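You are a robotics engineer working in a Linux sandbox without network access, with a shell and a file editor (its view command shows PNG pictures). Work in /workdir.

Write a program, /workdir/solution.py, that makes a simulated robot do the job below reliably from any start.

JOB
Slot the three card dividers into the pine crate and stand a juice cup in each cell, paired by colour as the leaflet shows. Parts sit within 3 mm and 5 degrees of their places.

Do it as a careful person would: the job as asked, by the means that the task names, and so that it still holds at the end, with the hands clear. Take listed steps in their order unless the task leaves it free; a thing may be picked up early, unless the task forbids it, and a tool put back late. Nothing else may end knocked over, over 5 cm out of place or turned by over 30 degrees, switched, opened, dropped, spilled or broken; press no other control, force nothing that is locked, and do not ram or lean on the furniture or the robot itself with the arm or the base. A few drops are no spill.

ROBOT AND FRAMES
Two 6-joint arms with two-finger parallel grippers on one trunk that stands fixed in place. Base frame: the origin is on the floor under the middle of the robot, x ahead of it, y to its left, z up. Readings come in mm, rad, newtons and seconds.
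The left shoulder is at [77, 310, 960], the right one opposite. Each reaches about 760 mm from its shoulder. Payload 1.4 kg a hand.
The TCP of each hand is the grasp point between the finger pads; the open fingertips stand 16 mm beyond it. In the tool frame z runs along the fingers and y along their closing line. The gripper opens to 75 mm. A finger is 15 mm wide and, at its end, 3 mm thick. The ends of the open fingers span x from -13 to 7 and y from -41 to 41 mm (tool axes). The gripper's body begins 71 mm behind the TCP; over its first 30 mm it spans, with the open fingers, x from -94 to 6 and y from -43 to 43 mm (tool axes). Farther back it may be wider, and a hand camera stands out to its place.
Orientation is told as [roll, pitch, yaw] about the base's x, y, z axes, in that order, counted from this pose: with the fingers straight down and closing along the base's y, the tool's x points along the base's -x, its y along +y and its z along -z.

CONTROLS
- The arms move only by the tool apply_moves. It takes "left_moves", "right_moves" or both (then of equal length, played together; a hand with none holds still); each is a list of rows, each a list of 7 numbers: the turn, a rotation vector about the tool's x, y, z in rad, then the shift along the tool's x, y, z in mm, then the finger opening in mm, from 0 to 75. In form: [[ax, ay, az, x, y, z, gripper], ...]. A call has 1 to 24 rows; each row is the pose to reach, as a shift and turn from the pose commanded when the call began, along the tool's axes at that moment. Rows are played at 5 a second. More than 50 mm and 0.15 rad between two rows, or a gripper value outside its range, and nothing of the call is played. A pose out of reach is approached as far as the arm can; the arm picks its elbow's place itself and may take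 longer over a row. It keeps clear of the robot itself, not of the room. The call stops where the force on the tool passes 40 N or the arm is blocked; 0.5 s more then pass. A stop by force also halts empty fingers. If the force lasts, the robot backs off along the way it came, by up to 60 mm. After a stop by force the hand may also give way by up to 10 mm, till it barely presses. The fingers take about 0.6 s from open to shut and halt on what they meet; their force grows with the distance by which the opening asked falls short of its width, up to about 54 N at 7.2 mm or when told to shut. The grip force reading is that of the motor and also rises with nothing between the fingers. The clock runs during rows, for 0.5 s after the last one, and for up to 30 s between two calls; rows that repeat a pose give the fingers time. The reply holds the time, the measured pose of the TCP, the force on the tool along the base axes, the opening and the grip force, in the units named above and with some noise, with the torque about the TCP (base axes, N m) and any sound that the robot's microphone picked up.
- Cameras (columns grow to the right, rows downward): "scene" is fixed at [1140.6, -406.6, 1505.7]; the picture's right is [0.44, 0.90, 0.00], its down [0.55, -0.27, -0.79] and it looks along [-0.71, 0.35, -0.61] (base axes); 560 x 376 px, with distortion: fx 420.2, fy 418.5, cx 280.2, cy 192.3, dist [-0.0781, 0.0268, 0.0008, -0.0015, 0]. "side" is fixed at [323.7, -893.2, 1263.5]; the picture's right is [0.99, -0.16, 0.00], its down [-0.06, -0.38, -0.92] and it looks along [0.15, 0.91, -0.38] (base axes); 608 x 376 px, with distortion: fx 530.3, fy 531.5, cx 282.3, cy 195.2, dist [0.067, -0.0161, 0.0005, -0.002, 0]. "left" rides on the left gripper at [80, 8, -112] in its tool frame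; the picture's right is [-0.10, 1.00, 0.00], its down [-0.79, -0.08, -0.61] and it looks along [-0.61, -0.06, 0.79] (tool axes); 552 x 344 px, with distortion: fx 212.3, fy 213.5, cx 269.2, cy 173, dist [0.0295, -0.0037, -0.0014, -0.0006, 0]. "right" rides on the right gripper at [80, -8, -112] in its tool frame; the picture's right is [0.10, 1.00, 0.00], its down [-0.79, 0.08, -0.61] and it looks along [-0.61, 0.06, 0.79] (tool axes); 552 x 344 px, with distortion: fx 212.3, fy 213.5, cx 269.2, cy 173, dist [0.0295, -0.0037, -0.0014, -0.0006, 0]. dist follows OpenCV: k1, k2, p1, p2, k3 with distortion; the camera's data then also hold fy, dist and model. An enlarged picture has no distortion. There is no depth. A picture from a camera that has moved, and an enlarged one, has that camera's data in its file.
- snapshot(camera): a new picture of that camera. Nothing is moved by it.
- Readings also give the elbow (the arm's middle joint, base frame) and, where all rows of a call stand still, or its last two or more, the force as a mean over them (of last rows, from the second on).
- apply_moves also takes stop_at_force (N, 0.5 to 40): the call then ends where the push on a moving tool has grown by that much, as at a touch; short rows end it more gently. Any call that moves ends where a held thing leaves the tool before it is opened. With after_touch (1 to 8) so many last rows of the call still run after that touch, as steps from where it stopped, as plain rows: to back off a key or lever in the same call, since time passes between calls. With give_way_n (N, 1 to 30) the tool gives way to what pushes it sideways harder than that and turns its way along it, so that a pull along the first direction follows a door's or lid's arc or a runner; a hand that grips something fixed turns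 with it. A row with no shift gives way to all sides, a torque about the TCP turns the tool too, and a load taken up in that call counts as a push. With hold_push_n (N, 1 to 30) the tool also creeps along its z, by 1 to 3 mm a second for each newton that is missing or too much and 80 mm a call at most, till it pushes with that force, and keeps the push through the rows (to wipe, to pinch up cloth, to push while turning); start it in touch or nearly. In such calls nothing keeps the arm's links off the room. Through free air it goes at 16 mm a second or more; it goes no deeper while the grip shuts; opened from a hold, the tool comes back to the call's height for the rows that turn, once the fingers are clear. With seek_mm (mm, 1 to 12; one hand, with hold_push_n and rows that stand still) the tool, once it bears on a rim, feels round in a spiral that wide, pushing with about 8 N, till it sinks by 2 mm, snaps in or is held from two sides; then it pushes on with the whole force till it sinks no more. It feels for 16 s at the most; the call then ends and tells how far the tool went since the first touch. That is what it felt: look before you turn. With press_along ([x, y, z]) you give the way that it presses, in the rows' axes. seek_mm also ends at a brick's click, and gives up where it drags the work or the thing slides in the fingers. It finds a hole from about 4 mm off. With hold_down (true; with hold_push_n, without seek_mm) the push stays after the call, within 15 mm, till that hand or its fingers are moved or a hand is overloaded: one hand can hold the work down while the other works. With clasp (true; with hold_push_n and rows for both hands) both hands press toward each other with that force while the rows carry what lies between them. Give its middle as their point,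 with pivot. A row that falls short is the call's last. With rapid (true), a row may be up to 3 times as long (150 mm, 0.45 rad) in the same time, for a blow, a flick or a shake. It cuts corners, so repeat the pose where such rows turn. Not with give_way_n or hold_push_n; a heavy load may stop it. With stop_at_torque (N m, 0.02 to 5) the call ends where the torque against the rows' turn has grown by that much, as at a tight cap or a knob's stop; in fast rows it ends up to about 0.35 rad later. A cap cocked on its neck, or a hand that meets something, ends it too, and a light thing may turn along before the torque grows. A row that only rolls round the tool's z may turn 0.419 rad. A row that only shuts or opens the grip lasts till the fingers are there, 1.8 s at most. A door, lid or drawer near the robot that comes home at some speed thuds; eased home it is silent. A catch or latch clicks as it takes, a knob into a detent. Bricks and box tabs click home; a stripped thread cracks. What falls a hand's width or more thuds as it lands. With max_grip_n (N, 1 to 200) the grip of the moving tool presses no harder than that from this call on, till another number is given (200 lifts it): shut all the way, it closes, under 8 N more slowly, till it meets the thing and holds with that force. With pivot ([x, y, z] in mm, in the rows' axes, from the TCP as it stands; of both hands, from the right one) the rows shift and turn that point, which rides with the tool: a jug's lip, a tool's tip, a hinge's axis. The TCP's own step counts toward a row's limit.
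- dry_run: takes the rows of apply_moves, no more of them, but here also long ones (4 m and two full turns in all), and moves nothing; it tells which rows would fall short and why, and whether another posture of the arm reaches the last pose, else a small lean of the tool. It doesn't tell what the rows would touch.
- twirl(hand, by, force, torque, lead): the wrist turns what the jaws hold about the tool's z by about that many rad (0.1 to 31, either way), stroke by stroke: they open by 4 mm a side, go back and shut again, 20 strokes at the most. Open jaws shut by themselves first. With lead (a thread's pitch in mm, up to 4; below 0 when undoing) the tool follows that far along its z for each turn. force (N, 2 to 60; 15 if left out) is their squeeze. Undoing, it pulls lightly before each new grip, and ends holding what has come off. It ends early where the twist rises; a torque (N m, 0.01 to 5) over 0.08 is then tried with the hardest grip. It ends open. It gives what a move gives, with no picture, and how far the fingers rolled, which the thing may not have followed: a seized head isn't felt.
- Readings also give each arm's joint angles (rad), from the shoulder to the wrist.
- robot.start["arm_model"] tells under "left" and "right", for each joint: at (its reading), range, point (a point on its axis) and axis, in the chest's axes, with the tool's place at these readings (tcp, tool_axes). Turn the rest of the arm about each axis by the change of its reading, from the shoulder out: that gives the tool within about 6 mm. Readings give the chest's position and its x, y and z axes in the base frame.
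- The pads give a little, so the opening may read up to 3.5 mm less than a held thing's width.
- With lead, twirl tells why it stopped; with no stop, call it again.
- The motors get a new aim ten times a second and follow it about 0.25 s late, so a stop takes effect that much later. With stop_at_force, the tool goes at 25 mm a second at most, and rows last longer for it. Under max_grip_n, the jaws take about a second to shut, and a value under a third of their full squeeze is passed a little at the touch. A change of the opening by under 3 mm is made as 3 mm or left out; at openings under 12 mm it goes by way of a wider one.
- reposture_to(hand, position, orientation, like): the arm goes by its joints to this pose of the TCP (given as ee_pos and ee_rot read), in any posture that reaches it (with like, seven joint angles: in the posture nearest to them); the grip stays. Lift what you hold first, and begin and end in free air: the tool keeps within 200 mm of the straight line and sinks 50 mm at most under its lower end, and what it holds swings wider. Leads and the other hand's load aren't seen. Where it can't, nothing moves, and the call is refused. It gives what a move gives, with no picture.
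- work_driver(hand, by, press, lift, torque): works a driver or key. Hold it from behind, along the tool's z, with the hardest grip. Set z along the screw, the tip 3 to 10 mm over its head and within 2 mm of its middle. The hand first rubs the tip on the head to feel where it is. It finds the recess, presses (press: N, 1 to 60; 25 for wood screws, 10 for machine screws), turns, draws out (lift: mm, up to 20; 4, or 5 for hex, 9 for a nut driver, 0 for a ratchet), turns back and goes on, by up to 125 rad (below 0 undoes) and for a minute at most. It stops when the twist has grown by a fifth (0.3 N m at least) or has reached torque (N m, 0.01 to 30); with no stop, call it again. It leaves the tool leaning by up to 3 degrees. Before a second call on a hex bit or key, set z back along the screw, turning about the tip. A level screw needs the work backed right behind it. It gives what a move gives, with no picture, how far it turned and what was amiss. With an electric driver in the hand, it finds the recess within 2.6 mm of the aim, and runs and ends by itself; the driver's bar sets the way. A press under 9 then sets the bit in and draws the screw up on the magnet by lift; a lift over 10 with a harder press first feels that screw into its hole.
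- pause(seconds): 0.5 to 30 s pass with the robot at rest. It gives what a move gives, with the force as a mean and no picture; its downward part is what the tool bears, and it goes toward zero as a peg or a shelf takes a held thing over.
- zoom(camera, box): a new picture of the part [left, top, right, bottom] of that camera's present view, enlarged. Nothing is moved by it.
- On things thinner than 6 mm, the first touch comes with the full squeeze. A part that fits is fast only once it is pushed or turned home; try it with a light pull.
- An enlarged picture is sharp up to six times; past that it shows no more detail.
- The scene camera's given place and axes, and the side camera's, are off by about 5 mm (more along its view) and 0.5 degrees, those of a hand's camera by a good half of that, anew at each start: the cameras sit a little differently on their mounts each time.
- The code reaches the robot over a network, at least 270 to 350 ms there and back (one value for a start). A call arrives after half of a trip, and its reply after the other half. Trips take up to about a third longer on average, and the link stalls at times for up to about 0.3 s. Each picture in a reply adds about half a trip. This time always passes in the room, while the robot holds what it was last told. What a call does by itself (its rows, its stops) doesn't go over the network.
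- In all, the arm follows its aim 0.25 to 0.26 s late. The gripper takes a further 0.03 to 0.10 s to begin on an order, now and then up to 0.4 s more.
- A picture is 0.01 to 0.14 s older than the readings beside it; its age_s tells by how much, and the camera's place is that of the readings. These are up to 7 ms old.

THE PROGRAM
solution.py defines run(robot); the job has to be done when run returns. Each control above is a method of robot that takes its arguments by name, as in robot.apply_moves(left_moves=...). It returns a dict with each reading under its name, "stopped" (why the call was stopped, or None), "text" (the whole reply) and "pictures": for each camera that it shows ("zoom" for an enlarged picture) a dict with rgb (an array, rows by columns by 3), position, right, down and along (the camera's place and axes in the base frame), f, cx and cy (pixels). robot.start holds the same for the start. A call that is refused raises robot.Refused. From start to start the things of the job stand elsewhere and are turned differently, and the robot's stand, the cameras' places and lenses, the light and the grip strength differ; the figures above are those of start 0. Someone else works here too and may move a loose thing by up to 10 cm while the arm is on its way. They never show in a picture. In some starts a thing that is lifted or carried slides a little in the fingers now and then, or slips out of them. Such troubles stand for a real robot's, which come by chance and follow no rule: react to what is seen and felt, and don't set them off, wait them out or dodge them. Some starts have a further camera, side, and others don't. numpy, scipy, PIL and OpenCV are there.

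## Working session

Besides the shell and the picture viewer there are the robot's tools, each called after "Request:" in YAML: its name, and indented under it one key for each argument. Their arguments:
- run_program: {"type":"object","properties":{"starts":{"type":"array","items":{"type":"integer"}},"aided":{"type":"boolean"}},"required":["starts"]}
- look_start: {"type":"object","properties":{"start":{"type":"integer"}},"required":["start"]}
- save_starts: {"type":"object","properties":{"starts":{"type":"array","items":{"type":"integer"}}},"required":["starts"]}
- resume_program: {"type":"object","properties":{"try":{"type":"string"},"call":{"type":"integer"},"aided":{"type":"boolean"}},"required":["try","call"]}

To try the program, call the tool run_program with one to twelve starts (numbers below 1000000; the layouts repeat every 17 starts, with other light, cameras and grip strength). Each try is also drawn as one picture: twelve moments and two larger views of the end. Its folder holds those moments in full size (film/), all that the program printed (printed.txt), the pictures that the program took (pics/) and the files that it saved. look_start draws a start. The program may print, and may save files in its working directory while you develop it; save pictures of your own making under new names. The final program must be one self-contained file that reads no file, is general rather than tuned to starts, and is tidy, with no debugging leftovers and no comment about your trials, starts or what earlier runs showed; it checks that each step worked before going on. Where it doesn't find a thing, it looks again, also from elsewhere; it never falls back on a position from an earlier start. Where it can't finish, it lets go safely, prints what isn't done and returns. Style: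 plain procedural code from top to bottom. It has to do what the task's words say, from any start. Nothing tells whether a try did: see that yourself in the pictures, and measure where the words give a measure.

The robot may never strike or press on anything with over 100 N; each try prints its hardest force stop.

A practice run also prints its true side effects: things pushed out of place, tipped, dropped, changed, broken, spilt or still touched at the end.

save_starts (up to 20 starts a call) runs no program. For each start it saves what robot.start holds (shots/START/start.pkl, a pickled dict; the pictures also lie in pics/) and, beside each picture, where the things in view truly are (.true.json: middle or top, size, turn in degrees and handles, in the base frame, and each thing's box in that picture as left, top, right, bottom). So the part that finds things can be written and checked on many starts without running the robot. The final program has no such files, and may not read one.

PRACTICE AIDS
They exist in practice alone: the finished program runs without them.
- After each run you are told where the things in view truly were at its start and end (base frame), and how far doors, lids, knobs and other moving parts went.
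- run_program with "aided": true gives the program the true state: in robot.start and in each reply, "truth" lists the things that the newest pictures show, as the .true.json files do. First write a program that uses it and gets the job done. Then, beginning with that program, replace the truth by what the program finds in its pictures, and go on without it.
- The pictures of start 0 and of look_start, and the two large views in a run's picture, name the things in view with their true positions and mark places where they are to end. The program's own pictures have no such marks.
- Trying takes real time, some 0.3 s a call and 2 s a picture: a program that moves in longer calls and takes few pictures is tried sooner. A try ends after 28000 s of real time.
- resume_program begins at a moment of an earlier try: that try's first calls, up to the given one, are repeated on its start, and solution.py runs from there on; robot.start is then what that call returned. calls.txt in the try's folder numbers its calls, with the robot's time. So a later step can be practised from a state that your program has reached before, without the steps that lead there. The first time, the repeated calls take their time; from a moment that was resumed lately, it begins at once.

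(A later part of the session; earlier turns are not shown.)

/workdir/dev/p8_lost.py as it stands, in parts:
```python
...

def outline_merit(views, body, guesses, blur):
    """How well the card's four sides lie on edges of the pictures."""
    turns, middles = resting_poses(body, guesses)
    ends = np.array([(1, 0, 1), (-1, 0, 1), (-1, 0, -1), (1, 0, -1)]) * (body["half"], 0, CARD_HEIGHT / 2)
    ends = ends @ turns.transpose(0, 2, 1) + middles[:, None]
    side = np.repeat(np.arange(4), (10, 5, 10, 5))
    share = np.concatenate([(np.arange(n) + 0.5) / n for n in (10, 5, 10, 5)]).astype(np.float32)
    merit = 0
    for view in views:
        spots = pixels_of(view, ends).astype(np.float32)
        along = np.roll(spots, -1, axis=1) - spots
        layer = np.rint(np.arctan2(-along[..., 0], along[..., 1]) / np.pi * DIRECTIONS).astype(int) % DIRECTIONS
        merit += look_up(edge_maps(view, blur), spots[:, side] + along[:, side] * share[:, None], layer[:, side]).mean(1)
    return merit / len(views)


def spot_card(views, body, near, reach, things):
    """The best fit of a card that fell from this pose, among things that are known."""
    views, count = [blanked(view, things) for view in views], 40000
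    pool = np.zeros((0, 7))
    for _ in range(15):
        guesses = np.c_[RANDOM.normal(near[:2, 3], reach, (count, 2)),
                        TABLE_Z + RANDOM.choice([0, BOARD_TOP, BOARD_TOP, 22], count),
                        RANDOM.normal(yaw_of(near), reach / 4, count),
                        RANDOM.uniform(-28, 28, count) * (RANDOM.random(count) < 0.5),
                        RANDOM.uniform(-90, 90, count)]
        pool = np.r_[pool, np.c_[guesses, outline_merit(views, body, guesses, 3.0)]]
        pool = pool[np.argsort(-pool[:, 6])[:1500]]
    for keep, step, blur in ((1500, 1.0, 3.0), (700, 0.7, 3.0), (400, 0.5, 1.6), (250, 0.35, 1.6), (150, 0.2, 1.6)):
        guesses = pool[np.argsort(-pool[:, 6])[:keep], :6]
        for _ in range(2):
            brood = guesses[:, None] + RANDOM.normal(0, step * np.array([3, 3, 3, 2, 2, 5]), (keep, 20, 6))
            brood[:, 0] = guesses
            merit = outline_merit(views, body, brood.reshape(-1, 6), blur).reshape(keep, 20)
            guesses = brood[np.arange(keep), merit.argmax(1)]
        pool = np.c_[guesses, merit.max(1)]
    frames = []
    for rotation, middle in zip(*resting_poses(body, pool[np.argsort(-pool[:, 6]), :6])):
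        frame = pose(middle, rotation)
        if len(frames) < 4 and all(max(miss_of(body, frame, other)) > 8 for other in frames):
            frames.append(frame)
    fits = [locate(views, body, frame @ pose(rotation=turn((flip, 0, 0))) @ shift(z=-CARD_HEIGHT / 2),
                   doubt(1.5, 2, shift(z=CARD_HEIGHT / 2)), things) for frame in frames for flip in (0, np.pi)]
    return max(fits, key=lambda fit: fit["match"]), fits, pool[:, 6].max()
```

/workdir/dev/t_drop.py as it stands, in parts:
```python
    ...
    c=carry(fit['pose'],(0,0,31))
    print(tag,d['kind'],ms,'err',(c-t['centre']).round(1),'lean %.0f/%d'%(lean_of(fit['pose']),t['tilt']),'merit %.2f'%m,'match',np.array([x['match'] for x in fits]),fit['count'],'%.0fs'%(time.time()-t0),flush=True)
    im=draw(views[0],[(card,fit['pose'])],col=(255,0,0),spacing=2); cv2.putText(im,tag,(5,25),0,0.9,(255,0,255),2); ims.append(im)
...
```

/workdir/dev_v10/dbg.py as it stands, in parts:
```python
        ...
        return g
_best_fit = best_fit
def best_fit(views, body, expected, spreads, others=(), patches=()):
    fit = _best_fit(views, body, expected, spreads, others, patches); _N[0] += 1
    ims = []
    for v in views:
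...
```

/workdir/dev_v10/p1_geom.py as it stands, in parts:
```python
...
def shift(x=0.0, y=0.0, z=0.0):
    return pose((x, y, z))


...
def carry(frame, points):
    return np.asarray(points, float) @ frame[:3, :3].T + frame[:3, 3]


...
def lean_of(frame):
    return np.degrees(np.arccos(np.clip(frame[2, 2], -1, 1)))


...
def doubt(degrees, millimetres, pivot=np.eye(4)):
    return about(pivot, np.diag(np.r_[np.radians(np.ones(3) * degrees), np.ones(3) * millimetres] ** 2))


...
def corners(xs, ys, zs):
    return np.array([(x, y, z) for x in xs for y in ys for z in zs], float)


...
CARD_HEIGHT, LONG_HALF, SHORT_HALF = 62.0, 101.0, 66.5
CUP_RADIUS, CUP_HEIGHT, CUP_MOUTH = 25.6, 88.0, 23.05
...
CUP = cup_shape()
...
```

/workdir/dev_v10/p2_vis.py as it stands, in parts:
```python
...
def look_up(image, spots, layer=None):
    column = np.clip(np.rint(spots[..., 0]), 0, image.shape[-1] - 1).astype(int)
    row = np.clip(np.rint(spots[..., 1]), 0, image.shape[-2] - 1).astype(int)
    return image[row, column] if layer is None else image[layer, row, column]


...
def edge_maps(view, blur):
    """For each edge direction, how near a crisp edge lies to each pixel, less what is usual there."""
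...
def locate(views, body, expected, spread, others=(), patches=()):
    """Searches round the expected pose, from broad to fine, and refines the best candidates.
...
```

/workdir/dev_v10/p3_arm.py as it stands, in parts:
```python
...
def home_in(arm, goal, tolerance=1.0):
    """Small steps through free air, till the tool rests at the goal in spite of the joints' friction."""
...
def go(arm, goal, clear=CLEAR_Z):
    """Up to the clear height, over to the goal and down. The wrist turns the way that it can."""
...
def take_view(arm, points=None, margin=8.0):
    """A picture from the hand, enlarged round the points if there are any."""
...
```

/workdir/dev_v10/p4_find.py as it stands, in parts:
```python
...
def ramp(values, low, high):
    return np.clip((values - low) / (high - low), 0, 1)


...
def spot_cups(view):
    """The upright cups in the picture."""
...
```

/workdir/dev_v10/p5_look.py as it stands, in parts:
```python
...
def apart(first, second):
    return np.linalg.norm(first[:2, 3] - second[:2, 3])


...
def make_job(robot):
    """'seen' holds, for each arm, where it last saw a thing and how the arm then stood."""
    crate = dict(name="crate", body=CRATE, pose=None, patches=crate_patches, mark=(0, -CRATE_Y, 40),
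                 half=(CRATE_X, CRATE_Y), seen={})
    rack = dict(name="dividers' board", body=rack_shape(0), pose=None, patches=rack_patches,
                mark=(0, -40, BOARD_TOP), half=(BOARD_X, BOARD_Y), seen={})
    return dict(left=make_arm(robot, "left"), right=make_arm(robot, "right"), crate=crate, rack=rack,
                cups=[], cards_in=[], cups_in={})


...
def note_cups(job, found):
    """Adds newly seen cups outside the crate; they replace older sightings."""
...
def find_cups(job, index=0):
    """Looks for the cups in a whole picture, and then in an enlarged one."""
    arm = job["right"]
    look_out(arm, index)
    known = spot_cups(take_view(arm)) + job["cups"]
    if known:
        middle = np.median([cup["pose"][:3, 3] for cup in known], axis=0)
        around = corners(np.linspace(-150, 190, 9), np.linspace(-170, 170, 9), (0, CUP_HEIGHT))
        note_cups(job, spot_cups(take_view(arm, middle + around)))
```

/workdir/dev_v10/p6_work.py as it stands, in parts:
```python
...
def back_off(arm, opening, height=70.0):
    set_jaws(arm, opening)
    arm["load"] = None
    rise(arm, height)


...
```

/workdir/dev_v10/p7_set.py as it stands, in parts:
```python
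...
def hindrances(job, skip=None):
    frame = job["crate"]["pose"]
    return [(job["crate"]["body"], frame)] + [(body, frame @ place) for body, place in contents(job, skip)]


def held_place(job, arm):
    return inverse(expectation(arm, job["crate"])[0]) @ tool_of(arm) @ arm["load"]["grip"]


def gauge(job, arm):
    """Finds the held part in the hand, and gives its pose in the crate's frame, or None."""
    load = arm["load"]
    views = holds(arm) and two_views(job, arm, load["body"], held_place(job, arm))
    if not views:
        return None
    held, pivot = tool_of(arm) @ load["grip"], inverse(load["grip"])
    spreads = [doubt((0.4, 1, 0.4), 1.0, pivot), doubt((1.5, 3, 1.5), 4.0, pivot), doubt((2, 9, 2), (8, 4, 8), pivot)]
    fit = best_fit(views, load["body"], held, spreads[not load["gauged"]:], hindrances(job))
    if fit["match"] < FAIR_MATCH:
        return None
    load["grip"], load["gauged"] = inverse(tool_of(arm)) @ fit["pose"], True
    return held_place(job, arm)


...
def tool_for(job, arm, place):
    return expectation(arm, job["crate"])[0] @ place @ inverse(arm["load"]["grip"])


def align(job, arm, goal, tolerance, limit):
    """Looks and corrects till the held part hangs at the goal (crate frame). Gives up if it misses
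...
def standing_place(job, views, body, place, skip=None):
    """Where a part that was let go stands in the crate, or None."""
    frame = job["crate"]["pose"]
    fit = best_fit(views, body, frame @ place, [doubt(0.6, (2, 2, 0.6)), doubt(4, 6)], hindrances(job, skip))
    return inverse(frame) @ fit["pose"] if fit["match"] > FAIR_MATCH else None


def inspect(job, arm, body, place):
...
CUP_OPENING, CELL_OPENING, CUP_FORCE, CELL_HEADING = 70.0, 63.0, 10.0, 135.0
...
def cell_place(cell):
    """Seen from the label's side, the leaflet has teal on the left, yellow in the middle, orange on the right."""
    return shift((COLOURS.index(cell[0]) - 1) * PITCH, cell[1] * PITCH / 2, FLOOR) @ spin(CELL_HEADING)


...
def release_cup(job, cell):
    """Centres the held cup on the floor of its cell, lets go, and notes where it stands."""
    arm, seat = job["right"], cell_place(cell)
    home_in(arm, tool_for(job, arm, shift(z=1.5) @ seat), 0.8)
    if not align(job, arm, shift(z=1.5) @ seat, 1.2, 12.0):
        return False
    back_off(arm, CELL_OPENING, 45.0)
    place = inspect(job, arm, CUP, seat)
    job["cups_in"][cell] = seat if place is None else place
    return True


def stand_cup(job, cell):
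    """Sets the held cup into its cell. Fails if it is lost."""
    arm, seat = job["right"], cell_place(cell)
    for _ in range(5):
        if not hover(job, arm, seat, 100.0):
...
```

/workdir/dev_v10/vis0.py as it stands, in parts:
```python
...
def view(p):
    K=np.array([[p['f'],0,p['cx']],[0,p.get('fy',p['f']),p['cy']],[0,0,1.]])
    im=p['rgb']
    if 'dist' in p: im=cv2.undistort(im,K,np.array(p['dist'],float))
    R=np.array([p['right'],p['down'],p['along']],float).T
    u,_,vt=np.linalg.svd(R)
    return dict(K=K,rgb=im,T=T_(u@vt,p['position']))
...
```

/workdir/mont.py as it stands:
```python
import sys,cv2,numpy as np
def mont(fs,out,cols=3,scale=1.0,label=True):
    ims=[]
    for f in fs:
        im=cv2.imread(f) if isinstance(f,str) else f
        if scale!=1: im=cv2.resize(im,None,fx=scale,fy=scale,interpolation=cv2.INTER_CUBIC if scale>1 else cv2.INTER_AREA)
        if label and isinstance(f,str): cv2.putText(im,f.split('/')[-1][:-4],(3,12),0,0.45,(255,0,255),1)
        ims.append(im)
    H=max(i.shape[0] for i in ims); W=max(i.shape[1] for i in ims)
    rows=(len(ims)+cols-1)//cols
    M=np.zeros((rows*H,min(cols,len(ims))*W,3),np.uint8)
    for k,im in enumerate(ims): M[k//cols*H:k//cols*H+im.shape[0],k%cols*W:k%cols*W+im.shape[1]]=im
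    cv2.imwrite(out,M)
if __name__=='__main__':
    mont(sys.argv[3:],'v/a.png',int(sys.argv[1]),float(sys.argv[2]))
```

```bash
cd /workdir/dev; python3 - <<'E'
import re
def sub(f,a,b,n=1):
    s=open(f).read(); assert s.count(a)>=1,(f,a); open(f,'w').write(s.replace(a,b) if n==0 else s.replace(a,b,n))
sub('p5_look.py','''    known = spot_cups(take_view(arm)) + job["cups"]
    if known:
        middle = np.median([cup["pose"][:3, 3] for cup in known], axis=0)
        around = corners(np.linspace(-150, 190, 9), np.linspace(-170, 170, 9), (0, CUP_HEIGHT))
        note_cups(job, spot_cups(take_view(arm, middle + around)))
''','''    note_cups(job, spot_cups(take_view(arm)))
    if job["cups"]:
        job["cups_at"] = np.median([cup["pose"][:3, 3] for cup in job["cups"]], axis=0)
    if job["cups_at"] is not None:
        around = corners(np.linspace(-150, 190, 9), np.linspace(-170, 170, 9), (0, CUP_HEIGHT))
        note_cups(job, spot_cups(take_view(arm, job["cups_at"] + around)))
''')
sub('p5_look.py','''cups=[], cards_in=[], cups_in={})''','''cups=[], cups_at=None, cards_in=[], cups_in={}, recoils=[np.zeros(2)])''')
sub('p7_set.py','''def gauge(job, arm):''','''def fit_part(views, body, expected, near, far, others):
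    """The part near where it is expected, unless it clearly fits better farther off."""
    rough = locate(views[:1], body, expected, far, others)
    fits = [locate(views, body, frame, spread, others) for frame, spread in
            ((expected, near), (expected, far), (rough["pose"], 2 * rough["spread"] + doubt(0.3, 0.5)))]
    return fits[int(np.argmax([fit["match"] - handicap for fit, handicap in zip(fits, (0, 0.025, 0.025))]))]


def gauge(job, arm):''')
sub('p7_set.py','''    spreads = [doubt((0.4, 1, 0.4), 1.0, pivot), doubt((1.5, 3, 1.5), 4.0, pivot), doubt((2, 9, 2), (8, 4, 8), pivot)]
    fit = best_fit(views, load["body"], held, spreads[not load["gauged"]:], hindrances(job))
''','''    near = doubt((0.4, 1, 0.4), 1.0, pivot) if load["gauged"] else doubt((1.5, 3, 1.5), 4.0, pivot)
    fit = fit_part(views, load["body"], held, near, doubt((3, 8, 2), (7, 3, 7), pivot), hindrances(job))
''')
sub('p7_set.py','''    fit = best_fit(views, body, frame @ place, [doubt(0.6, (2, 2, 0.6)), doubt(4, 6)], hindrances(job, skip))
''','''    fit = fit_part(views, body, frame @ place, doubt(0.6, (2, 2, 0.6)), doubt(4, 6), hindrances(job, skip))
''')
sub('p7_set.py','''    """Centres the held cup on the floor of its cell, lets go, and notes where it stands."""
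    arm, seat = job["right"], cell_place(cell)
    home_in(arm, tool_for(job, arm, shift(z=1.5) @ seat), 0.8)
    if not align(job, arm, shift(z=1.5) @ seat, 1.2, 12.0):
        return False
    back_off(arm, CELL_OPENING, 45.0)
    place = inspect(job, arm, CUP, seat)
    job["cups_in"][cell] = seat if place is None else place
    return True
''','''    """Centres the held cup on the floor of its cell, lets go, and notes where it stands.
    The aim allows for how the cups before it moved as they were let go."""
    arm, seat = job["right"], cell_place(cell)
    aim = shift(*np.clip(-np.mean(job["recoils"], axis=0), -1.2, 1.2), 1.5) @ seat
    home_in(arm, tool_for(job, arm, aim), 0.8)
    if not align(job, arm, aim, 1.2, 12.0):
        return False
    held = held_place(job, arm)
    back_off(arm, CELL_OPENING, 45.0)
    place = inspect(job, arm, CUP, seat)
    job["cups_in"][cell] = seat if place is None else place
    if place is not None and apart(place, held) < 3.5:
        job["recoils"].append((place - held)[:2, 3])
    return True
''')
sub('dbg.py','''_best_fit = best_fit
def best_fit(views, body, expected, spreads, others=(), patches=()):
    fit = _best_fit(views, body, expected, spreads, others, patches); _N[0] += 1
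''','''_best_fit = best_fit; _fit_part = fit_part
def best_fit(views, body, expected, spreads, others=(), patches=()):
    return _note(_best_fit(views, body, expected, spreads, others, patches), views, body, expected, spreads, others)
def fit_part(views, body, expected, near, far, others):
    return _note(_fit_part(views, body, expected, near, far, others), views, body, expected, [near, far], others)
def _note(fit, views, body, expected, spreads, others):
    _N[0] += 1
''')
E
cat x_drops.py; cat x_pinch0.py; python3 t_drop.py
```

```text
import zlib
def _strip(v): return {k: x for k, x in v.items() if k not in ('log', 'edges', 'colours')}
def do_job(job):
    arm, rack, crate = job["left"], job["rack"], job["crate"]
    seed = zlib.crc32(str(arm["robot"].start["left_ee_pos"]).encode())
    rng = np.random.default_rng(seed)
    last = int(rng.integers(3))
    log('cwd', os.getcwd(), 'last', last)
    left, right = job["left"], job["right"]
    look_out(left); look_out(right)
    find(crate, (left, right)); find(rack, (left,))
    bring_crate(job, (left, right)); look_out(right)
    if "left" not in crate["seen"]: find(crate, (left,))
    kinds = list(rng.permutation(['table', 'crate']))
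    for k in range(last + 1):
        take_card(job, k)
        kind = 'board' if k == last else kinds[k]
        if kind == 'board':
            rise(arm, rng.uniform(10, 70))
        else:
            tool = tool_for(job, arm, shift(z=90) @ CARD_PLACES[k])
            if kind == 'table':
                tool = pose((rng.uniform(260, 330), rng.uniform(230, 300), 900), tool_of(arm)[:3, :3])
            go(arm, tool, 900)
        at = tool_of(arm) @ arm["load"]["grip"]
        arm["jaws"] = 8.0; play(arm, [arm["read"]], 5); arm["load"] = None
        arm["jaws"] = 75.0
        views = []
        spot = np.r_[at[:2, 3], TABLE_Z]
        for swing in (-45, 0, 45):
            heading = bearing_of(arm, at) + swing
            tool = within_reach(arm, tool_pose(spot + UP * 230 - spin(heading)[:3, 0] * 50, heading, 5))
            go(arm, tool, 960)
            v = take_view(arm, spot + corners(np.linspace(-150, 150, 7), np.linspace(-150, 150, 7), (0,)))
            views.append(_strip(v))
        truth = _TRUTH['now']
        log('DROP', k, kind, _w(at), [t for t in truth if 'divider' in t['name']])
        pickle.dump(dict(views=views, at=at, k=k, kind=kind, truth=truth, rack=rack["pose"], crate=crate["pose"]), open(f'drop{k}.pkl', 'wb'))

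def tr():
    for th in _TRUTH.get('now', []):
        if 'short' in str(th) and th['tilt'] > 5: log('   ', th)
def do_job(job):
    global _KEEP
    _KEEP = True
    arm, rack = job["left"], job["rack"]
    rack["body"] = rack_shape(2)
    rack["pose"] = on_table(470, 437, -70)
    arm["jaws"] = 75.0
    place = shift(0.9, 0.6, 23.5) @ pose(rotation=turn((np.radians(-90), 0, 0)))
    R = np.array([[-1, 0, 0], [0, 0, 1], [0, 1, 0.]]).T
    grip = pose((20, -7, 31), R)
    go(arm, rack["pose"] @ place @ grip @ shift(z=-90))
    for back in (35, 0):
        v = sight(arm, rack, [(SHORT_CARD, place)])
        fit = best_fit([v], SHORT_CARD, rack["pose"] @ place, [doubt(2, 3)], [(rack["body"], rack["pose"])])
        place = inverse(rack["pose"]) @ fit["pose"]
        log('place', _p(place))
        home_in(arm, rack["pose"] @ place @ grip @ shift(z=-back), 1.0)
    take_view(arm); tr()
    set_jaws(arm, 0.0, max_grip_n=2)
    take_view(arm); tr()
    move(arm, shift(z=40) @ tool_of(arm), stride=8)
    log('opening', arm['opening'])
    take_view(arm); tr()
    set_jaws(arm, 0.0, max_grip_n=5)
    take_view(arm); tr()
    move(arm, shift(z=-38) @ tool_of(arm), stride=8)
    for f in (10, 20, 200):
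        set_jaws(arm, 0.0, max_grip_n=f)
    log(_TRUTH['last']['text'][:300])
    take_view(arm); tr()
    set_jaws(arm, 75.0)
    move(arm, shift(z=60) @ tool_of(arm), stride=8)
    take_view(arm); tr()
0.0 table [np.float64(0.69), np.float64(0.6), np.float64(0.64)] err [-2.1  1.4  2.9] lean 91/90 merit 0.32 match [0.48 0.37 0.4  0.49 0.48 0.39 0.4  0.4 ] 253 4s
0.1 board [np.float64(0.61), np.float64(0.6), np.float64(0.61)] err [-1.5  0.8  2.6] lean 87/90 merit 0.46 match [0.61 0.67 0.66 0.6  0.54 0.5  0.51 0.55] 246 4s
1.0 table [np.float64(0.7), np.float64(0.73), np.float64(0.67)] err [-0.3 -0.   3.3] lean 99/90 merit 0.36 match [0.51 0.42 0.43 0.51 0.52 0.43 0.44 0.52] 397 4s
1.1 board [np.float64(0.63), np.float64(0.61), np.float64(0.58)] err [1.8 0.3 2.4] lean 77/83 merit 0.31 match [0.69 0.59 0.57 0.67 0.57 0.66 0.54 0.48] 151 4s
2.0 table [np.float64(0.75), np.float64(0.72), np.float64(0.82)] err [-0.4  0.8  5.2] lean 90/90 merit 0.43 match [0.57 0.47 0.46 0.57 0.57 0.48 0.45 0.55] 386 4s
2.1 crate [np.float64(0.63), np.float64(0.67), np.float64(0.68)] err [ 0.1 -0.5  0.4] lean 28/28 merit 0.36 match [0.78 0.68 0.78 0.68 0.46 0.47 0.5  0.5 ] 226 4s
2.2 board [np.float64(0.74), np.float64(0.74), np.float64(0.7)] err [0.1 0.8 1.1] lean 89/90 merit 0.42 match [0.64 0.72 0.72 0.64 0.55 0.52 0.65 0.57] 247 4s
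3.0 board [np.float64(0.49), np.float64(0.6), np.float64(0.51)] err [-0.7 -0.3  2.9] lean 111/112 merit 0.32 match [0.4  0.51 0.5  0.39 0.38 0.48 0.34 0.4 ] 330 4s
4.0 crate [np.float64(0.49), np.float64(0.61), np.float64(0.56)] err [ 0.5  0.5 -1.8] lean 77/76 merit 0.35 match [0.65 0.56 0.59 0.65 0.64 0.51 0.66 0.59] 384 4s
4.1 board [np.float64(0.62), np.float64(0.65), np.float64(0.66)] err [11.  -3.4  1.5] lean 21/0 merit 0.42 match [0.53 0.49 0.49 0.45 0.49 0.48 0.59 0.57] 195 4s
5.0 table [np.float64(0.75), np.float64(0.63), np.float64(0.75)] err [-0.3  2.2  2.7] lean 179/1 merit 0.34 match [0.47 0.48 0.41 0.45 0.47 0.39 0.46 0.46] 320 4s
5.1 board [np.float64(0.74), np.float64(0.76), np.float64(0.75)] err [14.5 -1.8  4.6] lean 30/8 merit 0.42 match [0.7  0.68 0.63 0.6  0.65 0.64 0.61 0.6 ] 211 4s
6.0 crate [np.float64(0.68), np.float64(0.58), np.float64(0.6)] err [ 0.3 -0.1  0. ] lean 14/14 merit 0.29 match [0.64 0.59 0.65 0.58 0.64 0.58 0.46 0.49] 370 4s
6.1 table [np.float64(0.71), np.float64(0.78), np.float64(0.7)] err [-3.4  0.5  3.7] lean 93/90 merit 0.52 match [0.66 0.49 0.43 0.55 0.54 0.44] 272 4s
6.2 board [np.float64(0.71), np.float64(0.77), np.float64(0.67)] err [13.8  2.1  5.7] lean 28/1 merit 0.50 match [0.49 0.46 0.42 0.41 0.44 0.43 0.44 0.43] 193 4s
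7.0 crate [np.float64(0.66), np.float64(0.64), np.float64(0.55)] err [-0.4 -0.8 -0.5] lean 14/14 merit 0.29 match [0.74 0.7  0.74 0.7  0.74 0.7  0.74 0.69] 368 4s
7.1 board [np.float64(0.57), np.float64(0.52), np.float64(0.54)] err [0.1 0.2 1.9] lean 85/83 merit 0.26 match [0.46 0.6  0.33 0.33 0.38 0.36 0.52 0.34] 162 4s
8.0 crate [np.float64(0.63), np.float64(0.65), np.float64(0.57)] err [-0.6 -0.1  0.3] lean 15/16 merit 0.29 match [0.72 0.66 0.71 0.65 0.71 0.58 0.72 0.6 ] 383 4s
8.1 board [np.float64(0.69), np.float64(0.64), np.float64(0.69)] err [13.9 -6.   2.1] lean 27/1 merit 0.48 match [0.64 0.62 0.55 0.53 0.58 0.56 0.6  0.59] 200 4s
10.0 crate [np.float64(0.7), np.float64(0.77), np.float64(0.69)] err [-0.6 -0.8 -0.2] lean 120/120 merit 0.25 match [0.52 0.68 0.61 0.78 0.48 0.64 0.62 0.78] 317 4s
10.1 board [np.float64(0.78), np.float64(0.82), np.float64(0.78)] err [11.   4.3  6. ] lean 29/8 merit 0.50 match [0.61 0.59 0.58 0.57 0.7  0.67 0.62 0.61] 195 4s
13.0 table [np.float64(0.81), np.float64(0.81), np.float64(0.85)] err [ 0.4 -0.9 -0.3] lean 0/0 merit 0.40 match [0.64 0.6  0.62 0.57 0.61 0.56 0.56 0.59] 368 4s
13.1 crate [np.float64(0.63), np.float64(0.67), np.float64(0.63)] err [-0.5 -0.4  0.2] lean 22/22 merit 0.32 match [0.79 0.68 0.55 0.55 0.51 0.5  0.5  0.5 ] 235 4s
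13.2 board [np.float64(0.81), np.float64(0.79), np.float64(0.79)] err [12.2  1.1  1.9] lean 25/1 merit 0.47 match [0.69 0.67 0.68 0.65 0.63 0.59 0.62 0.62] 201 4s
16.0 board [np.float64(0.61), np.float64(0.51), np.float64(0.53)] err [-1.   1.3  4.1] lean 2/0 merit 0.31 match [0.49 0.47 0.49 0.45 0.46 0.47 0.45 0.38] 331 4s
```

View /workdir/v/a.png

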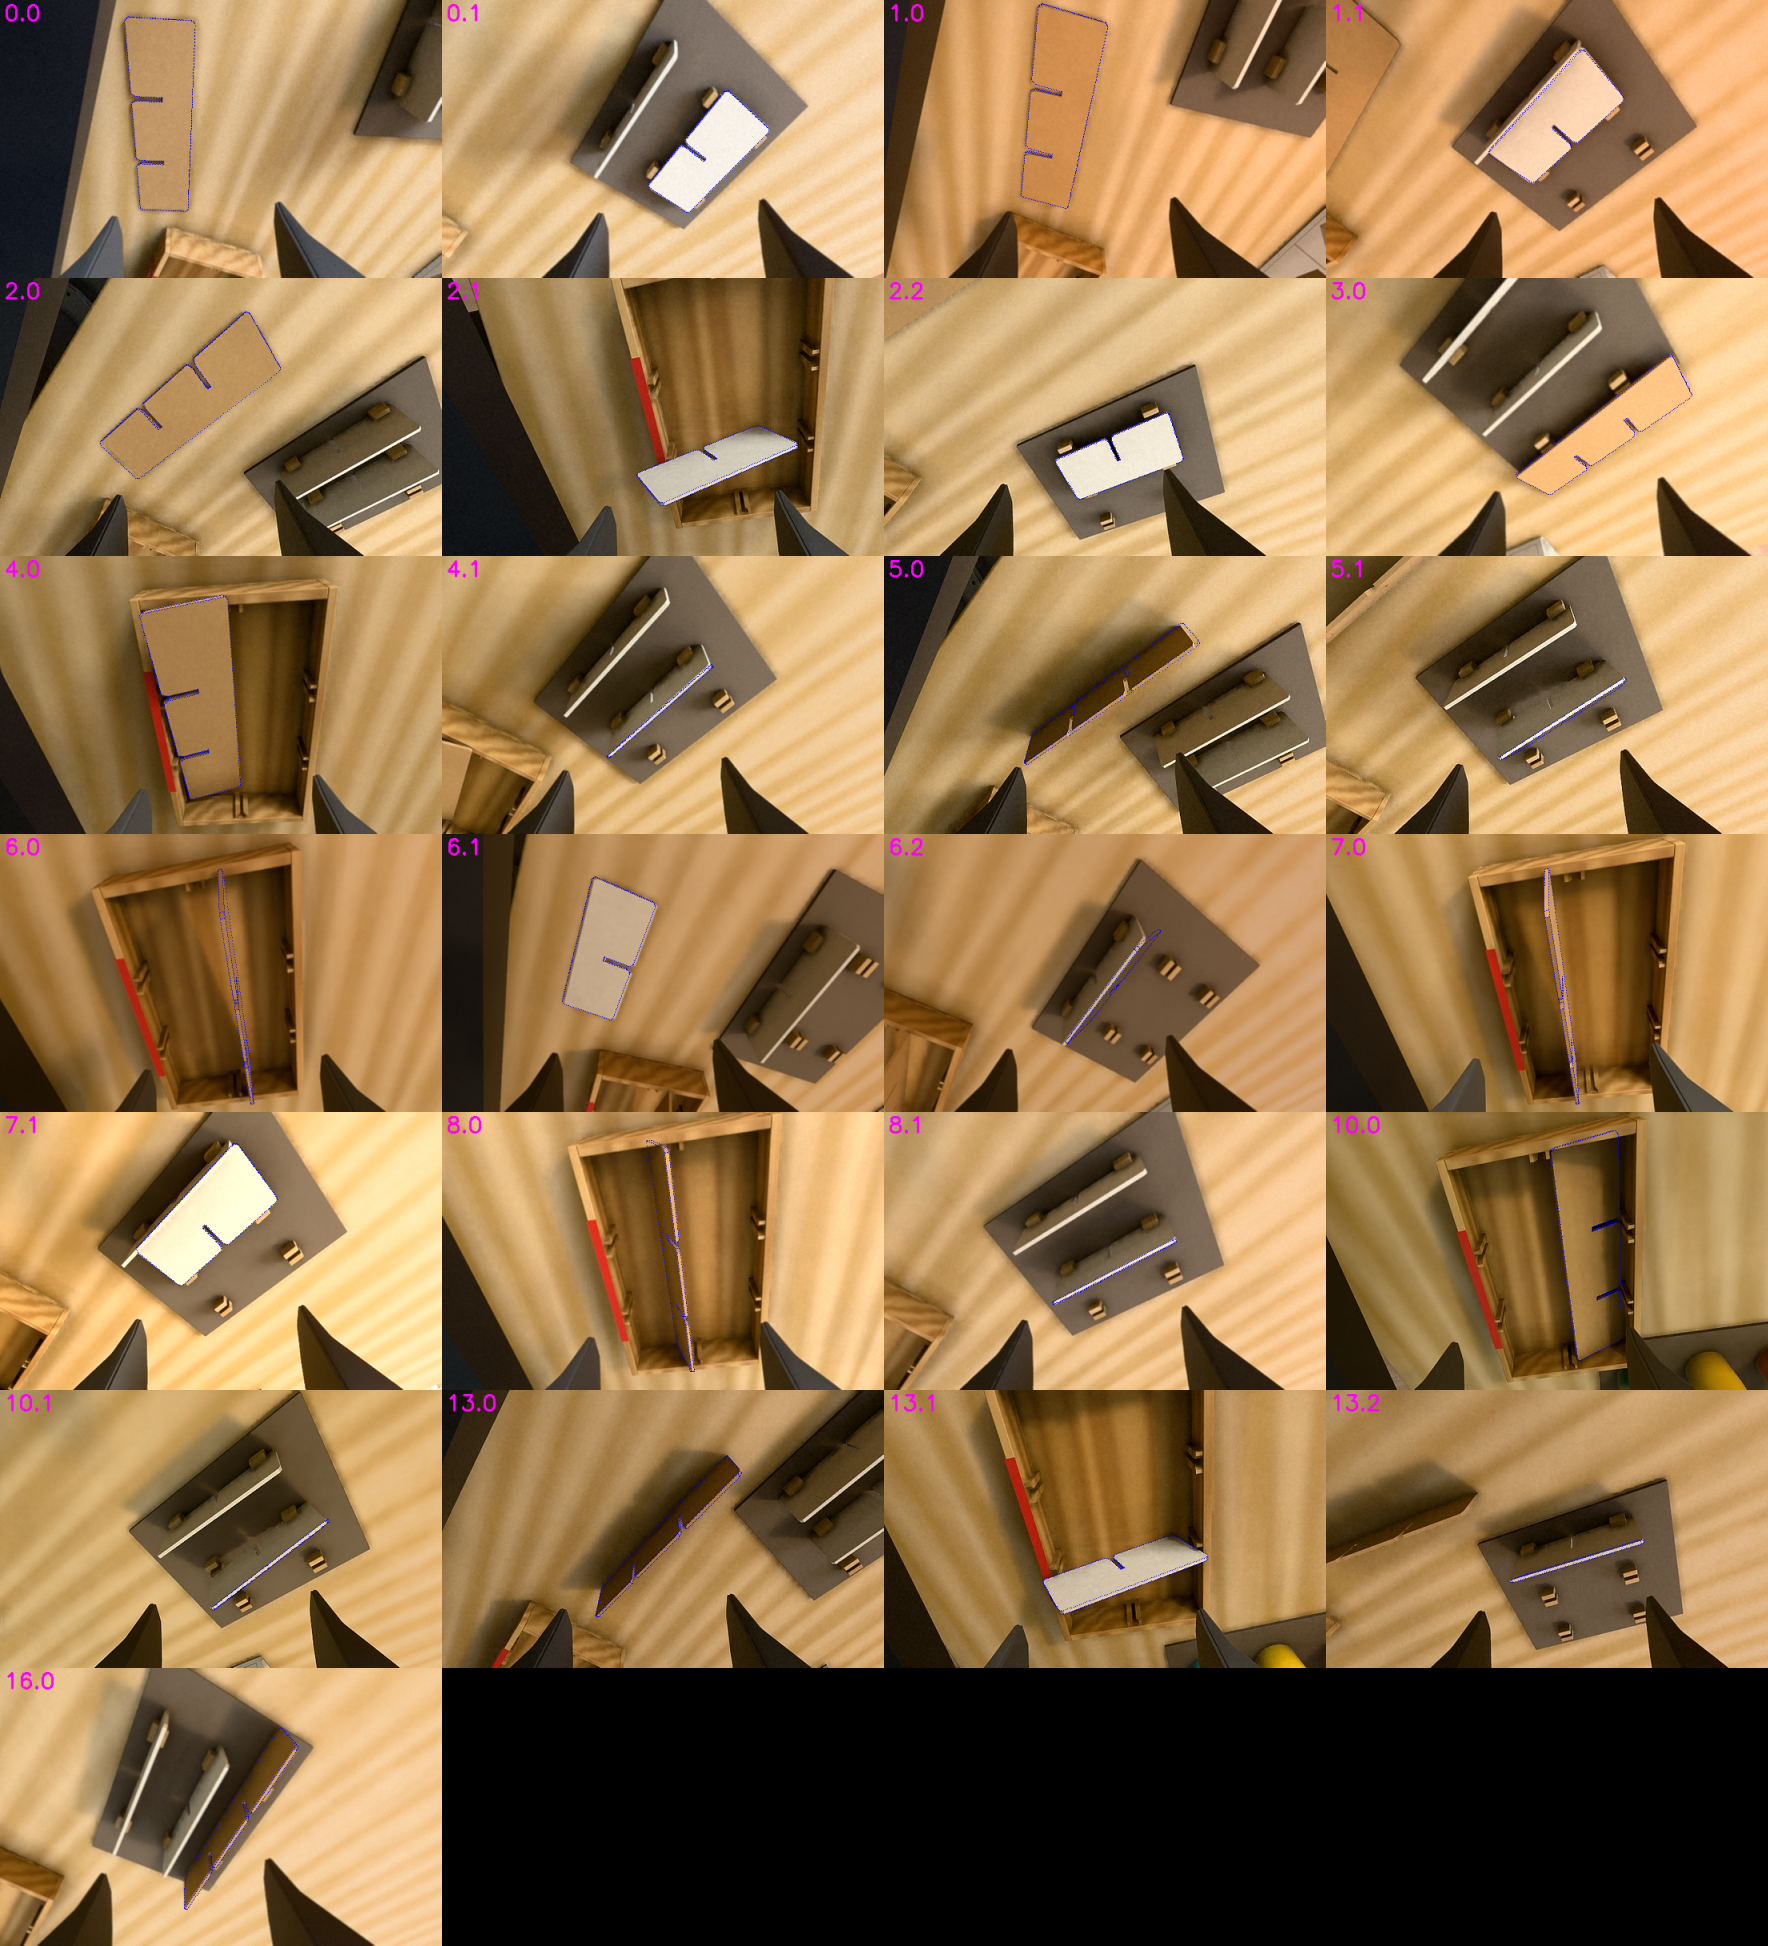

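```bash
cd /workdir/dev; python3 - <<'E'
def sub(f,a,b,n=1):
    s=open(f).read(); assert s.count(a)>=1,(f,a); open(f,'w').write(s.replace(a,b) if n==0 else s.replace(a,b,n))
sub('p8_lost.py','''        merit += look_up(edge_maps(view, blur), spots[:, side] + along[:, side] * share[:, None], layer[:, side]).mean(1)
    return merit / len(views)
''','''        edges = look_up(edge_maps(view, blur), spots[:, side] + along[:, side] * share[:, None], layer[:, side])
        merit += edges.mean(1) * broadside(view, turns[:, :, 1], middles)
    return merit / len(views)
''')
sub('p8_lost.py','''def outline_merit(''','''def broadside(view, normals, middles):
    """The weight of a view of a card. Seen edge on, all its sides lie on one line."""
    rays = middles - view["pose"][:3, 3]
    return 0.45 + 0.55 * ramp(np.abs((rays * normals).sum(-1)) / np.linalg.norm(rays, axis=-1), 0.1, 0.3)


def outline_merit(''')
sub('p8_lost.py','''    return max(fits, key=lambda fit: fit["match"]), fits, pool[:, 6].max()''','''    for fit in fits:
        frame = fit["pose"]
        weight = np.mean([broadside(view, frame[:3, 1], carry(frame, (0, 0, CARD_HEIGHT / 2))) for view in views])
        fit["merit"] = fit["match"] * np.sqrt(weight) + 0.015 * frame[2, 2]
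    return max(fits, key=lambda fit: fit["merit"]), fits, pool[:, 6].max()''')
sub('t_drop.py',"d['kind'],ms,","d['kind'],")
sub('t_drop.py',"x['match'] for x in fits]),","x['merit'] for x in fits]),np.array([round(lean_of(x['pose'])) for x in fits]),")
E
python3 t_drop.py
```

```text
0.0 table err [-2.1  1.3  2.9] lean 92/90 merit 0.31 match [0.47 0.36 0.41 0.49 0.47 0.39] [88 92 88 92 96 84] 252 3s
0.1 board err [-1.   1.   1.6] lean 86/90 merit 0.43 match [0.59 0.56 0.56 0.62 0.53 0.58 0.51 0.53] [87 93 94 86 92 88 93 87] 243 4s
1.0 table err [ 1.8 -0.5 -2.8] lean 97/90 merit 0.30 match [0.43 0.37 0.36 0.43 0.29 0.35 0.34 0.41] [ 97  83  82  97  63 117  80 100] 397 4s
1.1 board err [1.6 0.3 1.8] lean 78/83 merit 0.31 match [0.7  0.59 0.58 0.7  0.64 0.5  0.54 0.67] [ 78 102 102  78  76 104 101  79] 152 4s
2.0 table err [0.3 2.4 3.6] lean 90/90 merit 0.42 match [0.57 0.47 0.46 0.56 0.53 0.45 0.39 0.49] [90 90 89 91 95 84 82 98] 385 5s
2.1 crate err [ 0.1 -0.6  0.4] lean 28/28 merit 0.31 match [0.72 0.61 0.72 0.6  0.48 0.42 0.45 0.38] [ 28 152  27 153  32 149  23 157] 226 4s
2.2 board err [-0.7  0.9  1.6] lean 89/90 merit 0.43 match [0.74 0.66 0.67 0.75 0.63 0.73 0.72 0.62] [89 91 91 89 91 89 89 91] 247 4s
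3.0 board err [-0.5 -0.2  2.9] lean 110/112 merit 0.32 match [0.4  0.49 0.48 0.39 0.37 0.43 0.37 0.45] [ 70 110 110  70  69 112  70 110] 330 4s
4.0 crate err [ 0.5  0.5 -2. ] lean 77/76 merit 0.34 match [0.59 0.66 0.66 0.59 0.66 0.52 0.66 0.58] [103  77  77 103  77 103  77 103] 383 4s
4.1 board err [-0.1  0.3  0.7] lean 1/0 merit 0.39 match [0.67 0.56 0.58 0.44] [  1 180   3 177] 214 4s
5.0 table err [-0.7 -0.4  2.2] lean 1/1 merit 0.32 match [0.42 0.44 0.47 0.4  0.49 0.43 0.49 0.44] [  2 179   2 178   1 175   1 179] 363 4s
5.1 board err [ 0.3  0.4 -0.2] lean 8/8 merit 0.28 match [0.73 0.62 0.54 0.45 0.46 0.42 0.72 0.61] [  8 172  15 164  15 165   7 173] 231 4s
6.0 crate err [ 0.3 -0.1 -0. ] lean 14/14 merit 0.26 match [0.6  0.51 0.59 0.43 0.49 0.44 0.42 0.43] [ 14 166  14 164  14 166  14 166] 371 4s
6.1 table err [-3.3  0.7  4.2] lean 94/90 merit 0.52 match [0.48 0.6  0.6  0.48] [85 94 95 84] 270 4s
6.2 board err [ 1.1 -0.3 -2.9] lean 3/1 merit 0.40 match [0.51 0.41 0.48 0.38] [  3 177   3 177] 173 4s
7.0 crate err [-0.4 -0.9 -0.5] lean 14/14 merit 0.21 match [0.6  0.54 0.6  0.54 0.43 0.36 0.4  0.45] [ 14 166  14 166   8 172  14 166] 362 5s
7.1 board err [-0.3  0.1  2.3] lean 85/83 merit 0.26 match [0.47 0.58 0.58 0.46 0.53 0.57 0.54 0.39] [ 95  85  87  93  66 115  74 106] 163 4s
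8.0 crate err [-0.6 -0.2  0.2] lean 16/16 merit 0.27 match [0.69 0.61 0.69 0.6  0.57 0.53 0.58 0.54] [ 16 165  15 165  16 164  16 164] 384 5s
8.1 board err [-0.1 -0.5  1.1] lean 2/1 merit 0.36 match [0.55 0.45 0.66 0.54 0.44 0.35 0.46 0.39] [  6 174   2 178   7 173   6 174] 214 4s
10.0 crate err [-0.7 -0.7  0. ] lean 120/120 merit 0.25 match [0.5  0.68 0.62 0.77 0.48 0.56 0.62 0.77] [ 52 128  60 120  54 126  60 120] 317 4s
10.1 board err [-1.2 -0.4  1.4] lean 8/8 merit 0.36 match [0.79 0.65 0.6  0.54 0.68 0.56 0.68 0.56] [  8 172  12 168   4 176   5 175] 218 4s
13.0 table err [ 0.7 -0.5 -0.5] lean 0/0 merit 0.40 match [0.65 0.57 0.64 0.52 0.62 0.54 0.46 0.4 ] [  0 180   1 178   0 179   4 175] 367 5s
13.1 crate err [-0.5 -0.4  0.3] lean 22/22 merit 0.28 match [0.72 0.6  0.72 0.6  0.72 0.42 0.41 0.34] [ 22 158  22 158  22 161  18 162] 237 4s
13.2 board err [-0.7  0.7 -0. ] lean 1/1 merit 0.33 match [0.77 0.65 0.65 0.56 0.66 0.57 0.5  0.46] [  1 179   3 176   2 177  26 154] 208 4s
16.0 board err [ 0.3  0.7 -2.1] lean 1/0 merit 0.31 match [0.49 0.41 0.44 0.39 0.52 0.34 0.47 0.38] [  3 177   1 179   1 179   4 176] 264 4s
```

```bash
cd /workdir; python3 - <<'E'
import cv2,sys
sys.path.insert(0,'/workdir')
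from mont import mont
ims=[]
for s in (0,5,13):
    im=cv2.imread(f'shots/{s}/pics/000_scene.png')
    ims.append(cv2.resize(im[60:190,0:130],None,fx=4,fy=4,interpolation=cv2.INTER_CUBIC))
    ims.append(cv2.resize(im[0:130,370:500],None,fx=4,fy=4,interpolation=cv2.INTER_CUBIC))
mont(ims,'/workdir/v/a.png',3,1)
E
ls runs/010_start13/pics/*zoom.png | tail -12 | tr '\n' ' '; ls runs/014*/film
```

```text
runs/010_start13/pics/611_zoom.png runs/010_start13/pics/612_zoom.png runs/010_start13/pics/626_zoom.png runs/010_start13/pics/627_zoom.png runs/010_start13/pics/631_zoom.png runs/010_start13/pics/632_zoom.png runs/010_start13/pics/636_zoom.png runs/010_start13/pics/637_zoom.png runs/010_start13/pics/640_zoom.png runs/010_start13/pics/641_zoom.png runs/010_start13/pics/647_zoom.png runs/010_start13/pics/648_zoom.png 00_0s.png
01_20s.png
02_32s.png
03_54s.png
04_73s.png
05_85s.png
06_103s.png
07_115s.png
08_136s.png
09_164s.png
10_183s.png
11_206s.png
```

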